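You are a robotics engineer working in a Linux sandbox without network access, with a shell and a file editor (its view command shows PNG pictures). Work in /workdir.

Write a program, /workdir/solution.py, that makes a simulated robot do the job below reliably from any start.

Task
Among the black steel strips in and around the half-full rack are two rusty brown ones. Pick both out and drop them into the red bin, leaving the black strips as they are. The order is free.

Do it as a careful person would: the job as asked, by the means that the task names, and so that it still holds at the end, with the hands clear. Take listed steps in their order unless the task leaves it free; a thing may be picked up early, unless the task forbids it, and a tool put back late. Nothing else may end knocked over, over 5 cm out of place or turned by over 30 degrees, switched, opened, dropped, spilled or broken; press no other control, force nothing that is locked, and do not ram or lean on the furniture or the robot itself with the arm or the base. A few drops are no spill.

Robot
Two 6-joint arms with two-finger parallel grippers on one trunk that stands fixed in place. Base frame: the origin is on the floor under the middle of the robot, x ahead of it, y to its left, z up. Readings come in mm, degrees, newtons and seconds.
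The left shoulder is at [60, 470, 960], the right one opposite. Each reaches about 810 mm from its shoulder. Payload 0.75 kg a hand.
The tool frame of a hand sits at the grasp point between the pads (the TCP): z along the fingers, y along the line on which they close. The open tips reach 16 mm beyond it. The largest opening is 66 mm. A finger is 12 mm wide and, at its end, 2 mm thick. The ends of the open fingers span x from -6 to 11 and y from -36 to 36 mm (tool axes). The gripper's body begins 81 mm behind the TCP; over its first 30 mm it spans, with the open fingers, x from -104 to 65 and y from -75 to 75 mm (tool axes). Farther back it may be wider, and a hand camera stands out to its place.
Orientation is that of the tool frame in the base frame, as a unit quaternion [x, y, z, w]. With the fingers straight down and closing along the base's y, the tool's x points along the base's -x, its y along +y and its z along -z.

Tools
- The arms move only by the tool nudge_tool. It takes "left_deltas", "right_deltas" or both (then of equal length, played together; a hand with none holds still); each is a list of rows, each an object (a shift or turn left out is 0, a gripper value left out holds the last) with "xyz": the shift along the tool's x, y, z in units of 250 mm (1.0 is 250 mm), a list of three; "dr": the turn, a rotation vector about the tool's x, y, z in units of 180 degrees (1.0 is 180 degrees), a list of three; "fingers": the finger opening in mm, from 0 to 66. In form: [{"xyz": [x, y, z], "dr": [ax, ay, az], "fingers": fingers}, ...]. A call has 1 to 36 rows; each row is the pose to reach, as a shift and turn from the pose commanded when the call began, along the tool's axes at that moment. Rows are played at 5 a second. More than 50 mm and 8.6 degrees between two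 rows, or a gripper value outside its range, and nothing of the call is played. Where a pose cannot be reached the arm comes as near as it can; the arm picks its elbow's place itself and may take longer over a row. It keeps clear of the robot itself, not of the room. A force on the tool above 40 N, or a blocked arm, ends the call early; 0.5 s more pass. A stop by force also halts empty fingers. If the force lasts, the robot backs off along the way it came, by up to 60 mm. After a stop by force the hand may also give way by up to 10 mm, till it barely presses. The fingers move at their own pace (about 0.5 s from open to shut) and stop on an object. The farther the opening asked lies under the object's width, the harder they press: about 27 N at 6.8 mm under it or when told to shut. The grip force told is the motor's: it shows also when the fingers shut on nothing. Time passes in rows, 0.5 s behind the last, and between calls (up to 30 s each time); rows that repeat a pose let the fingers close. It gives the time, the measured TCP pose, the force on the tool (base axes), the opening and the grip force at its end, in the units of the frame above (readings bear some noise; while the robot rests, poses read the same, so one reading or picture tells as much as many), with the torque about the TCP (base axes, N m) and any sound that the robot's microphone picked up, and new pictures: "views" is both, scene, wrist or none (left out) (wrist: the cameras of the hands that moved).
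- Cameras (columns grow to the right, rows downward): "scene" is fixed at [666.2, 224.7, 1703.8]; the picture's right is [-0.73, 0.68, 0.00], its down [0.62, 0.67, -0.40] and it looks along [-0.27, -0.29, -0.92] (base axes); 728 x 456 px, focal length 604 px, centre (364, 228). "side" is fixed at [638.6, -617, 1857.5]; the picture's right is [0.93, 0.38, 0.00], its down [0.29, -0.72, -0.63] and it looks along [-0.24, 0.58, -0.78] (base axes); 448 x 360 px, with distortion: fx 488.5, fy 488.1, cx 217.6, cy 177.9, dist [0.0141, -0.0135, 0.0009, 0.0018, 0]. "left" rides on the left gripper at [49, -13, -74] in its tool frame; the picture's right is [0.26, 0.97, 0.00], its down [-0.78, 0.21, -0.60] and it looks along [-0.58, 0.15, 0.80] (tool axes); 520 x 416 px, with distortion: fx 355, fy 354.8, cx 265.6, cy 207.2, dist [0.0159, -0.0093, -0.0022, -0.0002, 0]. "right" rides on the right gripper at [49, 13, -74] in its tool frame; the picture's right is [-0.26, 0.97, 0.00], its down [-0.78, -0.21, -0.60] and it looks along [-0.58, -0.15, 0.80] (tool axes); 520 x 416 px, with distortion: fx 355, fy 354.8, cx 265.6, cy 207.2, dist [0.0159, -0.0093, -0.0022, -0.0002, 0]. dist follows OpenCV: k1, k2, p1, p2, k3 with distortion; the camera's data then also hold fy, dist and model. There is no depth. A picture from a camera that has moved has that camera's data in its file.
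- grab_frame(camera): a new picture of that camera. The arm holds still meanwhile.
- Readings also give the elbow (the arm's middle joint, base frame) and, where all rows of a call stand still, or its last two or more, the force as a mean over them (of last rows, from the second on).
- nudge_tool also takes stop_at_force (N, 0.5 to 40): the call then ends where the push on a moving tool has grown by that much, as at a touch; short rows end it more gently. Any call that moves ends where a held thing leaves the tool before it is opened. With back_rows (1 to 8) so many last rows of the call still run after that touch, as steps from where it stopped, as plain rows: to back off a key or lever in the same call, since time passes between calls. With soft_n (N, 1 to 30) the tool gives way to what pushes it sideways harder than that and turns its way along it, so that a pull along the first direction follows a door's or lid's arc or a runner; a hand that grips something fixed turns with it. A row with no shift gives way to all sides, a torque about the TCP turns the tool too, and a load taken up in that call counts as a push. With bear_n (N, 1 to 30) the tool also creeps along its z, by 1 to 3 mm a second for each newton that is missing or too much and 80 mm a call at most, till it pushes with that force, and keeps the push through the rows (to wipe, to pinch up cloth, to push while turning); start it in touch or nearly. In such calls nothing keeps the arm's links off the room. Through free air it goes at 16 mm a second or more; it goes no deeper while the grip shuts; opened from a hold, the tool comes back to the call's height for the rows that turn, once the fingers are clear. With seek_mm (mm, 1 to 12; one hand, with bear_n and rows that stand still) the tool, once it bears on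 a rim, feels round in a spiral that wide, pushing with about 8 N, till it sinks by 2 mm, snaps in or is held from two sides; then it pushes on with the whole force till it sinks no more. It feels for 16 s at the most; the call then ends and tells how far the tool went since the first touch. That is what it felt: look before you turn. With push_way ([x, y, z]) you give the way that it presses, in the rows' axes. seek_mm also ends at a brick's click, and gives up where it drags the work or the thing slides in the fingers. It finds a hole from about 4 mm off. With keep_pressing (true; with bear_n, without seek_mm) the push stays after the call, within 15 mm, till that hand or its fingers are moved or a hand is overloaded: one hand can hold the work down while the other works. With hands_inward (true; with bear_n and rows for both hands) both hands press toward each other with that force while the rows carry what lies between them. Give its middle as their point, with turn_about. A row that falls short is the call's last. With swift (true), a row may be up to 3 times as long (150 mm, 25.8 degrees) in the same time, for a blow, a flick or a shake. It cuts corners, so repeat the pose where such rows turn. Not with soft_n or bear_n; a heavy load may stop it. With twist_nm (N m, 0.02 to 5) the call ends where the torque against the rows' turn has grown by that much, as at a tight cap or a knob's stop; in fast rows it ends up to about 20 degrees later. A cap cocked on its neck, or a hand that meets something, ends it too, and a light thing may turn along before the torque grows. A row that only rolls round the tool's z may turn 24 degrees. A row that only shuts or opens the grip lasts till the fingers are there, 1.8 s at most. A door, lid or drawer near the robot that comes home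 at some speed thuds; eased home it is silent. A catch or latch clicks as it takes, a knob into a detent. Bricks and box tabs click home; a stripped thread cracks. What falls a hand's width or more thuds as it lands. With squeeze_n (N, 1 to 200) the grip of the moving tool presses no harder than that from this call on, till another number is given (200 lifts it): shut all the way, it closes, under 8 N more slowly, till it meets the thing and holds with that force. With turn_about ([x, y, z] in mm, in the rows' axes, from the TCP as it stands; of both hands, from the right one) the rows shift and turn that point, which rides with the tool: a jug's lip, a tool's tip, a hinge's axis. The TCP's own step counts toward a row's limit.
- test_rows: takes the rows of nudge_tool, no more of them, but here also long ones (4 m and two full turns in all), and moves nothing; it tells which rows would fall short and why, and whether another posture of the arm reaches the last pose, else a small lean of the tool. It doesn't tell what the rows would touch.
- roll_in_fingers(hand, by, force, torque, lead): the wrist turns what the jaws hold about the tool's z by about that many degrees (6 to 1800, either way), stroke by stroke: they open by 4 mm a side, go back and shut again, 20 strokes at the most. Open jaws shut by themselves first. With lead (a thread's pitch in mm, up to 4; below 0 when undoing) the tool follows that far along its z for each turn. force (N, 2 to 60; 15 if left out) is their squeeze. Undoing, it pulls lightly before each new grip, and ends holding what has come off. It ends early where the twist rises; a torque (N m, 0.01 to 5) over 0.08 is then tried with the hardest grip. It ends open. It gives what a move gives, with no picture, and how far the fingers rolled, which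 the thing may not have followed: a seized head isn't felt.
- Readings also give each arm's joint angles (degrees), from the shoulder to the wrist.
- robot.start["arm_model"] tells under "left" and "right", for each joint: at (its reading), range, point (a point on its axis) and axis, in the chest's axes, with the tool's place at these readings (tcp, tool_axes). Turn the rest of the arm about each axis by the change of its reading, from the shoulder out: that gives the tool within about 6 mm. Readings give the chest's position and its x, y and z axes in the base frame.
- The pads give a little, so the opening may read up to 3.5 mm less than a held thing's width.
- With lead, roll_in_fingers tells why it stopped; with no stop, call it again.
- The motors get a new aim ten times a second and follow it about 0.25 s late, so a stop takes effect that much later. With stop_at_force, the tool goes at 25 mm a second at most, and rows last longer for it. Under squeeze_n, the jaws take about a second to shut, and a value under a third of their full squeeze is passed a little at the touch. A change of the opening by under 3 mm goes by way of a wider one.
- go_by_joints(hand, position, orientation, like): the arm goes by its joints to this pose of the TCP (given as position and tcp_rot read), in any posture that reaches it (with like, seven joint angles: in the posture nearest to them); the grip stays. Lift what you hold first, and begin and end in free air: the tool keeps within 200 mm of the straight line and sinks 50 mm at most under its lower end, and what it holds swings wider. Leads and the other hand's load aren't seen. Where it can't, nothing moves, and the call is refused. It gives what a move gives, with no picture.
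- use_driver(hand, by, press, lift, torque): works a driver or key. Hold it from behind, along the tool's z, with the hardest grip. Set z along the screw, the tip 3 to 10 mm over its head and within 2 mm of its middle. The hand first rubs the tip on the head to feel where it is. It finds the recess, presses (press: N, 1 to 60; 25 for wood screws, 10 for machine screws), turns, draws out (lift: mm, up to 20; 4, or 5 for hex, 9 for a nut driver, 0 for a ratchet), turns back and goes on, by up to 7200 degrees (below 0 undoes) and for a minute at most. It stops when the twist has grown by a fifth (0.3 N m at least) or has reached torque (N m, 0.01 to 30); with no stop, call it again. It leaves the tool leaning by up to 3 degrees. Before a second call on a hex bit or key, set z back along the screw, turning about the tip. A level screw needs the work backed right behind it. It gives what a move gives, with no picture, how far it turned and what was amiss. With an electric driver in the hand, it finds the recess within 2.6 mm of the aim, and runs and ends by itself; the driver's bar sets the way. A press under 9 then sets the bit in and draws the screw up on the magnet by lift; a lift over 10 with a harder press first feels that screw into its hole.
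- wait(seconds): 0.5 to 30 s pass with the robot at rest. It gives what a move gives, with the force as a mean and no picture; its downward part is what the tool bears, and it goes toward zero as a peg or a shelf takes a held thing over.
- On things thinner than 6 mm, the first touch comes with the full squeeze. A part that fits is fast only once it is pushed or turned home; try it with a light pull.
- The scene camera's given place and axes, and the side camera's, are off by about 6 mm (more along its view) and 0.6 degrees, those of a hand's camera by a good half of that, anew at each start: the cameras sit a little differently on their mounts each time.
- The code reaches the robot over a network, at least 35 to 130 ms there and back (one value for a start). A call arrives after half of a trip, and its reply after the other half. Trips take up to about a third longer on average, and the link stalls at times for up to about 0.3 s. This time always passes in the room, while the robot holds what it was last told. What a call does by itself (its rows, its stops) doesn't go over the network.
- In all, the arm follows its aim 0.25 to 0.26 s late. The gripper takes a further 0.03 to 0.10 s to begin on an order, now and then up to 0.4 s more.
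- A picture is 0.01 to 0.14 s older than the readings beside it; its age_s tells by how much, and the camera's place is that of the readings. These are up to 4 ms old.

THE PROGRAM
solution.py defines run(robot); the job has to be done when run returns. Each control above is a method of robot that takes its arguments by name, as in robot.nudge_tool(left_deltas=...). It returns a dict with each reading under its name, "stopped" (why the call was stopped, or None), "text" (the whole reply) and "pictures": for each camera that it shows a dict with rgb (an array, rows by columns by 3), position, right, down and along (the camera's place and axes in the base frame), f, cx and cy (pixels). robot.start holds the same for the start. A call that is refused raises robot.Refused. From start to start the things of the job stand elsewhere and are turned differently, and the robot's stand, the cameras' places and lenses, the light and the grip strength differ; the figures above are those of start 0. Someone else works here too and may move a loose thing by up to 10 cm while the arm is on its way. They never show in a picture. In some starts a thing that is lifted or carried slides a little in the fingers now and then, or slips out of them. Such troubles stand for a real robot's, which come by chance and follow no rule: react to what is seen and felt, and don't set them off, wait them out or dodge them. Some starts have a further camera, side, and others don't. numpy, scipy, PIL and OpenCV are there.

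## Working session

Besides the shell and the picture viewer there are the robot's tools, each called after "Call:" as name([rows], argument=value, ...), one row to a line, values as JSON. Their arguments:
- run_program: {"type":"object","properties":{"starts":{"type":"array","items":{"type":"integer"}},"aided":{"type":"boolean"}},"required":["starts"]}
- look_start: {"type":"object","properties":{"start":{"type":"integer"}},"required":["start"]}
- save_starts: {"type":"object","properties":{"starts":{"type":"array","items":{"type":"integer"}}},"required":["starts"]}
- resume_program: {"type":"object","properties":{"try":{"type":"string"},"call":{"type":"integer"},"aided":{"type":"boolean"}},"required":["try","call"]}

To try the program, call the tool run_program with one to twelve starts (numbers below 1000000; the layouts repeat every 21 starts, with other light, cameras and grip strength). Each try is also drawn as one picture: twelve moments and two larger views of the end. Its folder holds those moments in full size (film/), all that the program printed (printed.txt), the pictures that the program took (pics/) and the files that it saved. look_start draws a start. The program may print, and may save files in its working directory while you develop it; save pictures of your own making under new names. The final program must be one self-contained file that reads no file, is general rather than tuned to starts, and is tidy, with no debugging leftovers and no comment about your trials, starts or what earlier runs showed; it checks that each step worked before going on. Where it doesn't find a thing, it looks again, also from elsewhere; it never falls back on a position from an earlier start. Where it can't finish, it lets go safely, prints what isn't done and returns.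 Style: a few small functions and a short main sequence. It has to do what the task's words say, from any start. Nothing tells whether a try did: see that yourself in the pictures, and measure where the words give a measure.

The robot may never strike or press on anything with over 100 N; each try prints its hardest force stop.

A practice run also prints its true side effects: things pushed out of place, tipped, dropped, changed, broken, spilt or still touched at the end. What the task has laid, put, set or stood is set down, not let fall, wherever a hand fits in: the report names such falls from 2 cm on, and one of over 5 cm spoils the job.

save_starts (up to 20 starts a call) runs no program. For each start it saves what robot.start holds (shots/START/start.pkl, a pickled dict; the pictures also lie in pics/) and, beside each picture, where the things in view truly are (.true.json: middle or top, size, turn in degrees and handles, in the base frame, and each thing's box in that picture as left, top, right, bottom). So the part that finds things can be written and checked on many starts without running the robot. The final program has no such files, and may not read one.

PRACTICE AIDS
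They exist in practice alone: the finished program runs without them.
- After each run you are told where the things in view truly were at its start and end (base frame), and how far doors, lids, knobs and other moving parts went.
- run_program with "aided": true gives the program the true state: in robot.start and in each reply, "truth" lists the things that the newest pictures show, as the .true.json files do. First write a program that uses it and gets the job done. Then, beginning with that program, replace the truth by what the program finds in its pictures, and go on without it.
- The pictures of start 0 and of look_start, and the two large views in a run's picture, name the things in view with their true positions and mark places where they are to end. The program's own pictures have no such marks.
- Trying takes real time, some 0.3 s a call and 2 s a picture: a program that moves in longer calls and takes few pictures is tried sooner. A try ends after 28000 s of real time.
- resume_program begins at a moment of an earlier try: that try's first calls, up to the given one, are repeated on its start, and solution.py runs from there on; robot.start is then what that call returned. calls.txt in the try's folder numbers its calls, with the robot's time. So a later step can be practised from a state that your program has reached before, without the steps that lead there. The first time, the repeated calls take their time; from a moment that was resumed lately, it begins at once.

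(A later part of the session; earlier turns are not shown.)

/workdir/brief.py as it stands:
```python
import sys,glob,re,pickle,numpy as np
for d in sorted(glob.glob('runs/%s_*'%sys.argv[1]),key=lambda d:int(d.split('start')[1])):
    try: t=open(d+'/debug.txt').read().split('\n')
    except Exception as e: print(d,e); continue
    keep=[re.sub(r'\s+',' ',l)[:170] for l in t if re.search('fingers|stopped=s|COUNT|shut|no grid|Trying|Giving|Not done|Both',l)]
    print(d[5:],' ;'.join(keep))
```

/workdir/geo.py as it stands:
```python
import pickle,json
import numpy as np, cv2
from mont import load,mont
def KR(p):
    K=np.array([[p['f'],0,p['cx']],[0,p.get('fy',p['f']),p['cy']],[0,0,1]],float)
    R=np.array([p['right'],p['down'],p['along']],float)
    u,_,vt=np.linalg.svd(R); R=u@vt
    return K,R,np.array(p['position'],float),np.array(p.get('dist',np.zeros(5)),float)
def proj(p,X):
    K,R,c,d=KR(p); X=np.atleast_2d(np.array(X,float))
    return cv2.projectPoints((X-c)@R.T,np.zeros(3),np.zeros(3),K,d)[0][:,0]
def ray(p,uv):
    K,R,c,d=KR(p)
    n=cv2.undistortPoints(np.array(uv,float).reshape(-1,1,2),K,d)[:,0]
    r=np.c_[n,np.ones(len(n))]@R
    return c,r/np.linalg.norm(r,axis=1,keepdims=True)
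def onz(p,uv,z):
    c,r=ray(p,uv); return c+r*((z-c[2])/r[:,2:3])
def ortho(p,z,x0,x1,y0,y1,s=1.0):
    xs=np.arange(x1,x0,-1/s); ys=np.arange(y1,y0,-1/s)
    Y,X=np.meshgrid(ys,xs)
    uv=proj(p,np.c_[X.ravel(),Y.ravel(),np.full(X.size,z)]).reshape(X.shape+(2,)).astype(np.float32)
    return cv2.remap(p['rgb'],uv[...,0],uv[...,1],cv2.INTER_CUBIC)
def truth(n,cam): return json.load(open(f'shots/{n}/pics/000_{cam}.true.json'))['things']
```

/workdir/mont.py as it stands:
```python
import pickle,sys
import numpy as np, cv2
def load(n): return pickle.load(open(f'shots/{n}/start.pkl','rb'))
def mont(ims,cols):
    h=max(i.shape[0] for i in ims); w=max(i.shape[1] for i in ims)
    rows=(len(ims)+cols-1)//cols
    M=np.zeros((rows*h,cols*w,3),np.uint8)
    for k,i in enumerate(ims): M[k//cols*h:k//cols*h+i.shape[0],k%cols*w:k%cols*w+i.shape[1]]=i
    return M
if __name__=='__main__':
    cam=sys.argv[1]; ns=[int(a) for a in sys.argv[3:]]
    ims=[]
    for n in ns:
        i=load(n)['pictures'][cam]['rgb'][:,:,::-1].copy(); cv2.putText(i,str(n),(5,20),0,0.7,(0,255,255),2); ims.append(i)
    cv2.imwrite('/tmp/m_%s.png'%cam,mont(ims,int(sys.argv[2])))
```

Call:
run_program(starts=[25,27,28,29,30,31,32,33])

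```text
start 25: the program ran to its end; ended at 83 s after 72 calls; force stops 0; side effects: none; picture: runs/019_start25/film.png
truly, at the start (base frame, mm): rusty strip middle [309.0, 80.0, 787.0], turned -23.0 degrees; reject bin middle [553.0, 19.0, 802.0], turned 10.0 degrees; rusty strip middle [314.0, -50.0, 787.0], turned 166.0 degrees; racked strip middle [329.0, -93.0, 788.0], turned -57.0 degrees; racked strip middle [317.0, -92.0, 788.0], turned 42.0 degrees; racked strip middle [309.0, -93.0, 787.0], turned -159.0 degrees; racked strip middle [339.0, -94.0, 787.0], turned 168.0 degrees; racked strip middle [299.0, -93.0, 787.0], turned 110.0 degrees; racked strip middle [347.0, -93.0, 788.0], turned 40.0 degrees; racked strip middle [288.0, -93.0, 788.0], turned -79.0 degrees; racked strip middle [314.0, -84.0, 788.0], turned -40.0 degrees; racked strip middle [322.0, -84.0, 788.0], turned -166.0 degrees; racked strip middle [358.0, -94.0, 787.0], turned 138.0 degrees; racked strip middle [332.0, -84.0, 788.0], turned 37.0 degrees; racked strip middle [302.0, -84.0, 788.0], turned -10.0 degrees; racked strip middle [342.0, -84.0, 788.0], turned 50.0 degrees
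truly, at the end (base frame, mm): rusty strip middle [518.0, -38.0, 746.0], turned -86.0 degrees; reject bin middle [553.0, 19.0, 802.0], turned 10.0 degrees; rusty strip middle [499.0, -53.0, 746.0], turned -81.0 degrees; racked strip middle [299.0, -93.0, 787.0], turned 110.0 degrees; racked strip middle [309.0, -93.0, 787.0], turned -159.0 degrees; racked strip middle [288.0, -93.0, 788.0], turned -79.0 degrees; racked strip middle [317.0, -92.0, 788.0], turned 42.0 degrees; racked strip middle [278.0, -93.0, 787.0], turned 12.0 degrees; racked strip middle [329.0, -93.0, 788.0], turned -57.0 degrees; racked strip middle [339.0, -94.0, 787.0], turned 168.0 degrees; racked strip middle [347.0, -93.0, 788.0], turned 40.0 degrees; racked strip middle [358.0, -94.0, 787.0], turned 138.0 degrees; racked strip middle [293.0, -85.0, 787.0], turned -11.0 degrees; racked strip middle [314.0, -84.0, 788.0], turned -40.0 degrees; racked strip middle [302.0, -84.0, 788.0], turned -10.0 degrees; racked strip middle [284.0, -83.0, 788.0], turned 151.0 degrees

start 27: the program ran to its end; ended at 80 s after 73 calls; force stops 0; side effects: none; picture: runs/019_start27/film.png
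truly, at the start (base frame, mm): rusty strip middle [310.0, 132.0, 788.0], turned 67.0 degrees; reject bin middle [528.0, 106.0, 802.0], turned 171.0 degrees; rusty strip middle [313.0, 2.0, 788.0], turned 127.0 degrees; racked strip middle [288.0, -42.0, 788.0], turned -80.0 degrees; racked strip middle [279.0, -41.0, 788.0], turned 42.0 degrees; racked strip middle [282.0, -32.0, 788.0], turned 164.0 degrees; racked strip middle [293.0, -32.0, 788.0], turned 92.0 degrees; racked strip middle [298.0, -41.0, 788.0], turned 109.0 degrees; racked strip middle [289.0, -24.0, 788.0], turned 20.0 degrees; racked strip middle [279.0, -25.0, 788.0], turned -34.0 degrees; racked strip middle [298.0, -25.0, 788.0], turned -125.0 degrees; racked strip middle [304.0, -33.0, 788.0], turned -1.0 degrees; racked strip middle [307.0, -41.0, 788.0], turned 143.0 degrees; racked strip middle [294.0, -16.0, 788.0], turned -79.0 degrees; racked strip middle [284.0, -15.0, 788.0], turned 33.0 degrees; racked strip middle [272.0, -16.0, 788.0], turned -166.0 degrees
truly, at the end (base frame, mm): rusty strip middle [485.0, 68.0, 749.0], turned -142.0 degrees; reject bin middle [528.0, 106.0, 802.0], turned 171.0 degrees; rusty strip middle [487.0, 58.0, 746.0], turned -117.0 degrees; racked strip middle [305.0, 227.0, 788.0], turned 175.0 degrees; racked strip middle [285.0, 211.0, 788.0], turned -79.0 degrees; racked strip middle [300.0, 218.0, 788.0], turned 25.0 degrees; racked strip middle [315.0, 227.0, 788.0], turned -166.0 degrees; racked strip middle [295.0, 211.0, 788.0], turned 114.0 degrees; racked strip middle [280.0, 200.0, 788.0], turned -131.0 degrees; racked strip middle [336.0, 243.0, 788.0], turned 38.0 degrees; racked strip middle [311.0, 219.0, 788.0], turned 63.0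 degrees; racked strip middle [331.0, 236.0, 787.0], turned -93.0 degrees; racked strip middle [290.0, 202.0, 788.0], turned 153.0 degrees; racked strip middle [276.0, 194.0, 787.0], turned -90.0 degrees; racked strip middle [325.0, 227.0, 788.0], turned 178.0 degrees; racked strip middle [351.0, 253.0, 788.0], turned 121.0 degrees

start 28: the program ran to its end; ended at 81 s after 72 calls; force stops 0; side effects: none; picture: runs/019_start28/film.png
truly, at the start (base frame, mm): rusty strip middle [310.0, 132.0, 788.0], turned 67.0 degrees; reject bin middle [568.0, 87.0, 802.0], turned -175.0 degrees; rusty strip middle [313.0, 2.0, 788.0], turned 127.0 degrees; racked strip middle [288.0, -42.0, 788.0], turned -80.0 degrees; racked strip middle [279.0, -41.0, 788.0], turned 42.0 degrees; racked strip middle [298.0, -41.0, 788.0], turned 109.0 degrees; racked strip middle [307.0, -41.0, 788.0], turned 143.0 degrees; racked strip middle [282.0, -33.0, 788.0], turned 164.0 degrees; racked strip middle [293.0, -32.0, 788.0], turned 92.0 degrees; racked strip middle [304.0, -33.0, 788.0], turned -1.0 degrees; racked strip middle [319.0, -42.0, 788.0], turned 11.0 degrees; racked strip middle [314.0, -34.0, 788.0], turned -40.0 degrees; racked strip middle [279.0, -25.0, 788.0], turned -34.0 degrees; racked strip middle [298.0, -25.0, 788.0], turned -125.0 degrees; racked strip middle [289.0, -24.0, 788.0], turned 20.0 degrees; racked strip middle [329.0, -43.0, 788.0], turned -54.0 degrees
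truly, at the end (base frame, mm): rusty strip middle [517.0, 23.0, 748.0], turned -74.0 degrees; reject bin middle [568.0, 87.0, 802.0], turned -175.0 degrees; rusty strip middle [534.0, 46.0, 745.0], turned -104.0 degrees; racked strip middle [307.0, 227.0, 788.0], turned 163.0 degrees; racked strip middle [285.0, 211.0, 788.0], turned -80.0 degrees; racked strip middle [300.0, 218.0, 787.0], turned 34.0 degrees; racked strip middle [317.0, 227.0, 788.0], turned -166.0 degrees; racked strip middle [295.0, 211.0, 788.0], turned 114.0 degrees; racked strip middle [336.0, 243.0, 788.0], turned 33.0 degrees; racked strip middle [281.0, 202.0, 788.0], turned -136.0 degrees; racked strip middle [331.0, 237.0, 787.0], turned -109.0 degrees; racked strip middle [311.0, 219.0, 788.0], turned 63.0 degrees; racked strip middle [276.0, 194.0, 787.0], turned -80.0 degrees; racked strip middle [306.0, 210.0, 788.0], turned -97.0 degrees; racked strip middle [352.0, 252.0, 788.0], turned 127.0 degrees; racked strip middle [327.0, 227.0, 787.0], turned 162.0 degrees

start 29: the program ran to its end; ended at 84 s after 75 calls; force stops 0; side effects: none; picture: runs/019_start29/film.png
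truly, at the start (base frame, mm): rusty strip middle [310.0, 82.0, 788.0], turned 67.0 degrees; reject bin middle [537.0, 103.0, 802.0], turned -16.0 degrees; rusty strip middle [313.0, -48.0, 788.0], turned 127.0 degrees; racked strip middle [279.0, -75.0, 788.0], turned -34.0 degrees; racked strip middle [282.0, -83.0, 788.0], turned 164.0 degrees; racked strip middle [289.0, -74.0, 788.0], turned 20.0 degrees; racked strip middle [284.0, -65.0, 788.0], turned 33.0 degrees; racked strip middle [293.0, -82.0, 788.0], turned 92.0 degrees; racked strip middle [272.0, -82.0, 788.0], turned 154.0 degrees; racked strip middle [294.0, -67.0, 788.0], turned -79.0 degrees; racked strip middle [272.0, -66.0, 788.0], turned -166.0 degrees; racked strip middle [298.0, -75.0, 788.0], turned -125.0 degrees; racked strip middle [279.0, -91.0, 788.0], turned 42.0 degrees; racked strip middle [288.0, -92.0, 788.0], turned -80.0 degrees; racked strip middle [279.0, -57.0, 788.0], turned -40.0 degrees; racked strip middle [298.0, -91.0, 788.0], turned 109.0 degrees
truly, at the end (base frame, mm): rusty strip middle [507.0, 73.0, 745.0], turned -126.0 degrees; reject bin middle [537.0, 103.0, 802.0], turned -16.0 degrees; rusty strip middle [497.0, 77.0, 746.0], turned -117.0 degrees; racked strip middle [317.0, -92.0, 788.0], turned 13.0 degrees; racked strip middle [307.0, -91.0, 788.0], turned 143.0 degrees; racked strip middle [277.0, -92.0, 788.0], turned 46.0 degrees; racked strip middle [298.0, -91.0, 788.0], turned 109.0 degrees; racked strip middle [288.0, -91.0, 788.0], turned -82.0 degrees; racked strip middle [328.0, -91.0, 788.0], turned -40.0 degrees; racked strip middle [338.0, -91.0, 788.0], turned 125.0 degrees; racked strip middle [347.0, -92.0, 788.0], turned 11.0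 degrees; racked strip middle [358.0, -93.0, 788.0], turned 76.0 degrees; racked strip middle [302.0, -83.0, 788.0], turned -1.0 degrees; racked strip middle [322.0, -83.0, 788.0], turned -165.0 degrees; racked strip middle [312.0, -82.0, 788.0], turned -43.0 degrees; racked strip middle [282.0, -82.0, 788.0], turned 164.0 degrees

start 30: the program ran to its end; ended at 79 s after 67 calls; force stops 0; side effects: none; picture: runs/019_start30/film.png
truly, at the start (base frame, mm): rusty strip middle [310.0, 32.0, 788.0], turned 67.0 degrees; reject bin middle [510.0, 0.0, 802.0], turned 0.0 degrees; rusty strip middle [313.0, -98.0, 788.0], turned 127.0 degrees; racked strip middle [327.0, -124.0, 788.0], turned 157.0 degrees; racked strip middle [322.0, -133.0, 788.0], turned -165.0 degrees; racked strip middle [338.0, -126.0, 788.0], turned -117.0 degrees; racked strip middle [334.0, -133.0, 788.0], turned 16.0 degrees; racked strip middle [314.0, -134.0, 788.0], turned -40.0 degrees; racked strip middle [343.0, -117.0, 788.0], turned -99.0 degrees; racked strip middle [329.0, -143.0, 788.0], turned -54.0 degrees; racked strip middle [338.0, -108.0, 788.0], turned -107.0 degrees; racked strip middle [319.0, -142.0, 788.0], turned 11.0 degrees; racked strip middle [344.0, -133.0, 788.0], turned 8.0 degrees; racked strip middle [338.0, -141.0, 788.0], turned 125.0 degrees; racked strip middle [348.0, -124.0, 788.0], turned 105.0 degrees; racked strip middle [276.0, 75.0, 788.0], turned -27.0 degrees
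truly, at the end (base frame, mm): rusty strip middle [481.0, -56.0, 746.0], turned -123.0 degrees; reject bin middle [510.0, 0.0, 802.0], turned 0.0 degrees; rusty strip middle [468.0, -45.0, 746.0], turned -125.0 degrees; racked strip middle [307.0, -141.0, 788.0], turned 143.0 degrees; racked strip middle [298.0, -141.0, 788.0], turned 109.0 degrees; racked strip middle [317.0, -142.0, 788.0], turned 16.0 degrees; racked strip middle [277.0, -142.0, 788.0], turned 37.0 degrees; racked strip middle [288.0, -141.0, 788.0], turned -82.0 degrees; racked strip middle [328.0, -141.0, 788.0], turned -34.0 degrees; racked strip middle [338.0, -141.0, 788.0], turned 125.0 degrees; racked strip middle [347.0, -142.0, 788.0], turned 17.0 degrees; racked strip middle [302.0, -133.0, 787.0], turned 0.0 degrees; racked strip middle [293.0, -132.0, 788.0], turned 92.0 degrees; racked strip middle [312.0, -132.0, 787.0], turned -36.0 degrees; racked strip middle [282.0, -132.0, 788.0], turned 164.0 degrees; racked strip middle [322.0, -133.0, 788.0], turned -165.0 degrees

start 31: the program ran to its end; ended at 87 s after 76 calls; force stops 0; side effects: none; picture: runs/019_start31/film.png
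truly, at the start (base frame, mm): rusty strip middle [310.0, 132.0, 788.0], turned 67.0 degrees; reject bin middle [525.0, 104.0, 802.0], turned -178.0 degrees; rusty strip middle [313.0, 2.0, 788.0], turned 127.0 degrees; racked strip middle [288.0, -42.0, 788.0], turned -80.0 degrees; racked strip middle [279.0, -41.0, 788.0], turned 42.0 degrees; racked strip middle [298.0, -41.0, 788.0], turned 109.0 degrees; racked strip middle [282.0, -33.0, 788.0], turned 164.0 degrees; racked strip middle [293.0, -32.0, 788.0], turned 92.0 degrees; racked strip middle [307.0, -41.0, 788.0], turned 143.0 degrees; racked strip middle [304.0, -33.0, 788.0], turned -1.0 degrees; racked strip middle [272.0, -32.0, 788.0], turned 154.0 degrees; racked strip middle [289.0, -24.0, 788.0], turned 20.0 degrees; racked strip middle [298.0, -25.0, 788.0], turned -125.0 degrees; racked strip middle [279.0, -25.0, 788.0], turned -34.0 degrees; racked strip middle [314.0, -34.0, 788.0], turned -40.0 degrees; racked strip middle [319.0, -42.0, 788.0], turned 11.0 degrees
truly, at the end (base frame, mm): rusty strip middle [472.0, 55.0, 745.0], turned -96.0 degrees; reject bin middle [525.0, 104.0, 802.0], turned -178.0 degrees; rusty strip middle [477.0, 36.0, 745.0], turned -103.0 degrees; racked strip middle [305.0, 227.0, 788.0], turned 175.0 degrees; racked strip middle [286.0, 210.0, 788.0], turned -78.0 degrees; racked strip middle [300.0, 218.0, 788.0], turned 25.0 degrees; racked strip middle [315.0, 226.0, 788.0], turned -166.0 degrees; racked strip middle [336.0, 243.0, 788.0], turned 39.0 degrees; racked strip middle [295.0, 210.0, 788.0], turned 114.0 degrees; racked strip middle [280.0, 200.0, 788.0], turned -131.0 degrees; racked strip middle [331.0, 236.0, 787.0], turned -93.0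 degrees; racked strip middle [311.0, 219.0, 788.0], turned 63.0 degrees; racked strip middle [351.0, 253.0, 788.0], turned 121.0 degrees; racked strip middle [325.0, 227.0, 788.0], turned 178.0 degrees; racked strip middle [290.0, 202.0, 788.0], turned 153.0 degrees; racked strip middle [276.0, 194.0, 787.0], turned -90.0 degrees

start 32: the program ran to its end; ended at 86 s after 73 calls; force stops 0; side effects: none; picture: runs/019_start32/film.png
truly, at the start (base frame, mm): rusty strip middle [310.0, 132.0, 788.0], turned 67.0 degrees; reject bin middle [533.0, 157.0, 802.0], turned -7.0 degrees; rusty strip middle [313.0, 2.0, 788.0], turned 127.0 degrees; racked strip middle [284.0, -15.0, 788.0], turned 33.0 degrees; racked strip middle [289.0, -24.0, 788.0], turned 20.0 degrees; racked strip middle [279.0, -25.0, 788.0], turned -34.0 degrees; racked strip middle [294.0, -17.0, 788.0], turned -79.0 degrees; racked strip middle [282.0, -33.0, 788.0], turned 164.0 degrees; racked strip middle [272.0, -16.0, 788.0], turned -166.0 degrees; racked strip middle [298.0, -25.0, 788.0], turned -125.0 degrees; racked strip middle [279.0, -7.0, 788.0], turned -40.0 degrees; racked strip middle [293.0, -32.0, 788.0], turned 92.0 degrees; racked strip middle [272.0, -32.0, 788.0], turned 154.0 degrees; racked strip middle [279.0, -41.0, 788.0], turned 42.0 degrees; racked strip middle [284.0, 2.0, 788.0], turned 33.0 degrees; racked strip middle [288.0, -42.0, 788.0], turned -80.0 degrees
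truly, at the end (base frame, mm):

start 33: the program ran to its end; ended at 80 s after 73 calls; force stops 0; side effects: none; picture: runs/019_start33/film.png
truly, at the start (base frame, mm): rusty strip middle [360.0, 82.0, 788.0], turned 67.0 degrees; reject bin middle [583.0, 88.0, 802.0], turned -19.0 degrees; rusty strip middle [363.0, -48.0, 788.0], turned 127.0 degrees; racked strip middle [338.0, -92.0, 788.0], turned -80.0 degrees; racked strip middle [329.0, -91.0, 788.0], turned 42.0 degrees; racked strip middle [348.0, -91.0, 788.0], turned 109.0 degrees; racked strip middle [332.0, -83.0, 788.0], turned 164.0 degrees; racked strip middle [343.0, -82.0, 788.0], turned 92.0 degrees; racked strip middle [322.0, -82.0, 788.0], turned 154.0 degrees; racked strip middle [357.0, -91.0, 788.0], turned 143.0 degrees; racked strip middle [354.0, -83.0, 788.0], turned -1.0 degrees; racked strip middle [329.0, -75.0, 788.0], turned -34.0 degrees; racked strip middle [339.0, -74.0, 788.0], turned 20.0 degrees; racked strip middle [348.0, -75.0, 788.0], turned -125.0 degrees; racked strip middle [364.0, -84.0, 788.0], turned -40.0 degrees; racked strip middle [369.0, -92.0, 788.0], turned 11.0 degrees
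truly, at the end (base frame, mm): rusty strip middle [554.0, -2.0, 746.0], turned 146.0 degrees; reject bin middle [583.0, 88.0, 802.0], turned -19.0 degrees; rusty strip middle [523.0, 61.0, 745.0], turned -136.0 degrees; racked strip middle [357.0, 177.0, 788.0], turned 170.0 degrees; racked strip middle [335.0, 161.0, 788.0], turned -75.0 degrees; racked strip middle [350.0, 168.0, 787.0], turned 22.0 degrees; racked strip middle [367.0, 177.0, 788.0], turned -164.0 degrees; racked strip middle [385.0, 193.0, 788.0], turned 38.0 degrees; racked strip middle [331.0, 152.0, 788.0], turned -132.0 degrees; racked strip middle [346.0, 159.0, 788.0], turned 107.0 degrees; racked strip middle [360.0, 167.0, 788.0], turned 71.0 degrees; racked strip middle [381.0, 184.0, 788.0], turned -91.0 degrees; racked strip middle [401.0, 203.0, 788.0], turned 121.0 degrees; racked strip middle [375.0, 177.0, 788.0], turned 178.0 degrees; racked strip middle [340.0, 152.0, 788.0], turned 153.0 degrees; racked strip middle [356.0, 160.0, 788.0], turned -98.0 degrees
```

```bash
cd /workdir && python3 brief.py 019; grep -h " bin " runs/019_*/debug.txt | grep -v Both
```

```text
019_start25 [6] fingers [-3.7 -5.1 2.2] [-0.1 -0.6 0.1 0.5] ;[20] shut [-1.1 -0.3 0.3] 3.1 ;[37] COUNT 1 ;[52] shut [-0.5 0.1 1.1] 1.2 ;[71] COUNT 2 ;[72] Both rusty strips are in the bin.
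019_start27 [6] fingers [-4.3 -1.5 -0.2] [-0.2 -0.9 0.2 0.8] ;[20] shut [-0.6 1.3 1. ] 0.9 ;[39] COUNT 1 ;[54] shut [ 0.7 -0.4 -1.2] 0.9 ;[72] COUNT 2 ;[73] Both rusty strips are in the bin.
019_start28 [6] fingers [-4.2 1.8 1.7] [-0.2 -0.7 0.2 0.6] ;[19] shut [-1.9 -0.9 0.7] 0.9 ;[37] COUNT 1 ;[52] shut [-0.1 -0.3 -2.8] 0.9 ;[71] COUNT 2 ;[72] Both rusty strips are in the bin.
019_start29 [6] fingers [-7.8 -1.4 8.5] [-0.2 -0.9 0.2 0.9] ;[21] shut [-0.8 0.2 -0.4] 3.4 ;[40] COUNT 1 ;[55] shut [ 1. -0.3 0.8] 1.2 ;[74] COUNT 2 ;[75] Both rusty strips are in the bin.
019_start30 [6] fingers [-1.8 -1.6 -3.3] [-0.2 -1. 0.2 0.9] ;[20] shut [-1.6 1.6 0.5] 3.3 ;[36] COUNT 1 ;[49] shut [ 0.3 0.8 -0.1] 1.0 ;[66] COUNT 2 ;[67] Both rusty strips are in the bin.
019_start31 [6] fingers [-6.7 0.7 1.9] [-0.1 -0.2 0.1 0.2] ;[20] shut [-1.4 0.5 0.7] 1.3 ;[39] COUNT 1 ;[57] shut [0.7 0.1 3.1] 1.3 ;[75] COUNT 2 ;[76] Both rusty strips are in the bin.
019_start32 [5] fingers [-9.5 -0.8 8.9] [-0. -0.1 0. 0.1] ;[19] shut [-0.8 0.9 1.1] 1.1 ;[37] COUNT 1 ;[53] shut [ 0.2 -0.9 0.2] 1.1 ;[72] COUNT 2 ;[73] Both rusty strips are in the bin.
019_start33 [6] fingers [-8.8 -0.5 2.9] [-0. -0.1 0. 0.1] ;[20] shut [-2.5 0.7 -1.1] 3.5 ;[37] COUNT 1 ;[53] shut [-1.1 -0.1 0.1] 1.1 ;[72] COUNT 2 ;[73] Both rusty strips are in the bin.
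[32] bin [538.  10. 909.] [548.  20.] 1.2
[66] bin [536.   7. 903.] [548.  19.] 1.2
[34] bin [513.  83. 926.] [519.  84.] 0.9
[67] bin [510.  82. 927.] [519.  84.] 0.9
[32] bin [543.  68. 932.] [553.  77.] 0.9
[66] bin [541.  70. 934.] [553.  77.] 0.9
[35] bin [518.  90. 930.] [533. 110.] 1.2
[69] bin [520.  89. 935.] [534. 111.] 1.2
[31] bin [503. -24. 912.] [514. -11.] 3.3
[61] bin [502. -26. 912.] [513. -11.] 1.0
[33] bin [506.  95. 930.] [519.  97.] 1.3
[70] bin [507.  95. 932.] [519.  97.] 1.3
[32] bin [507. 111. 942.] [529. 167.] 1.1
[67] bin [506. 113. 943.] [530. 168.] 1.1
[32] bin [561.  62. 938.] [584.  88.] 1.1
[67] bin [559.  60. 938.] [584.  89.] 1.1
```

View /workdir/runs/019_start32/film.png

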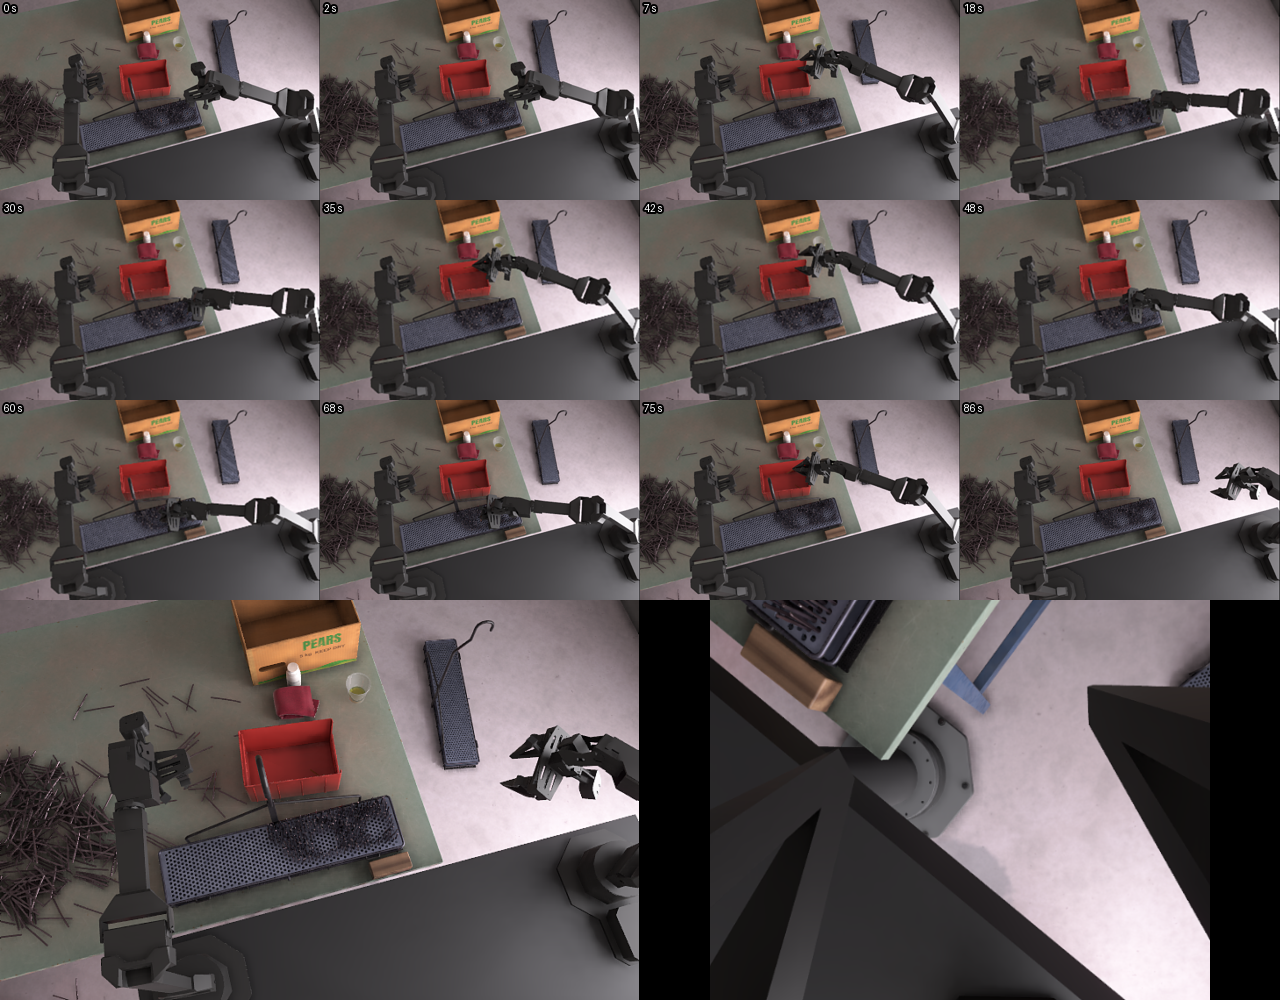

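```bash
cd /workdir && cat > t_last.py <<'E'
import sys,glob,pickle,cv2,numpy as np
from geo import mont
ims=[]
for d in sorted(sum((glob.glob('runs/%s*'%a) for a in sys.argv[3:]),[]),key=lambda d:int(d.split('start')[1])):
    fs=sorted(glob.glob(d+'/pics/*right*.png'))
    im=cv2.imread(fs[-1]); s=float(sys.argv[1]); im=cv2.resize(im,None,fx=s,fy=s,interpolation=cv2.INTER_AREA); cv2.putText(im,d[5:],(5,15),0,0.5,(0,255,255),1); ims.append(im)
cv2.imwrite('/tmp/o.png',mont(ims,int(sys.argv[2])))
E
ls runs/019_start32/pics | tail -4; python3 t_last.py 0.75 4 019
```

```text
079_scene.json
079_scene.png
085_right.json
085_right.png
```

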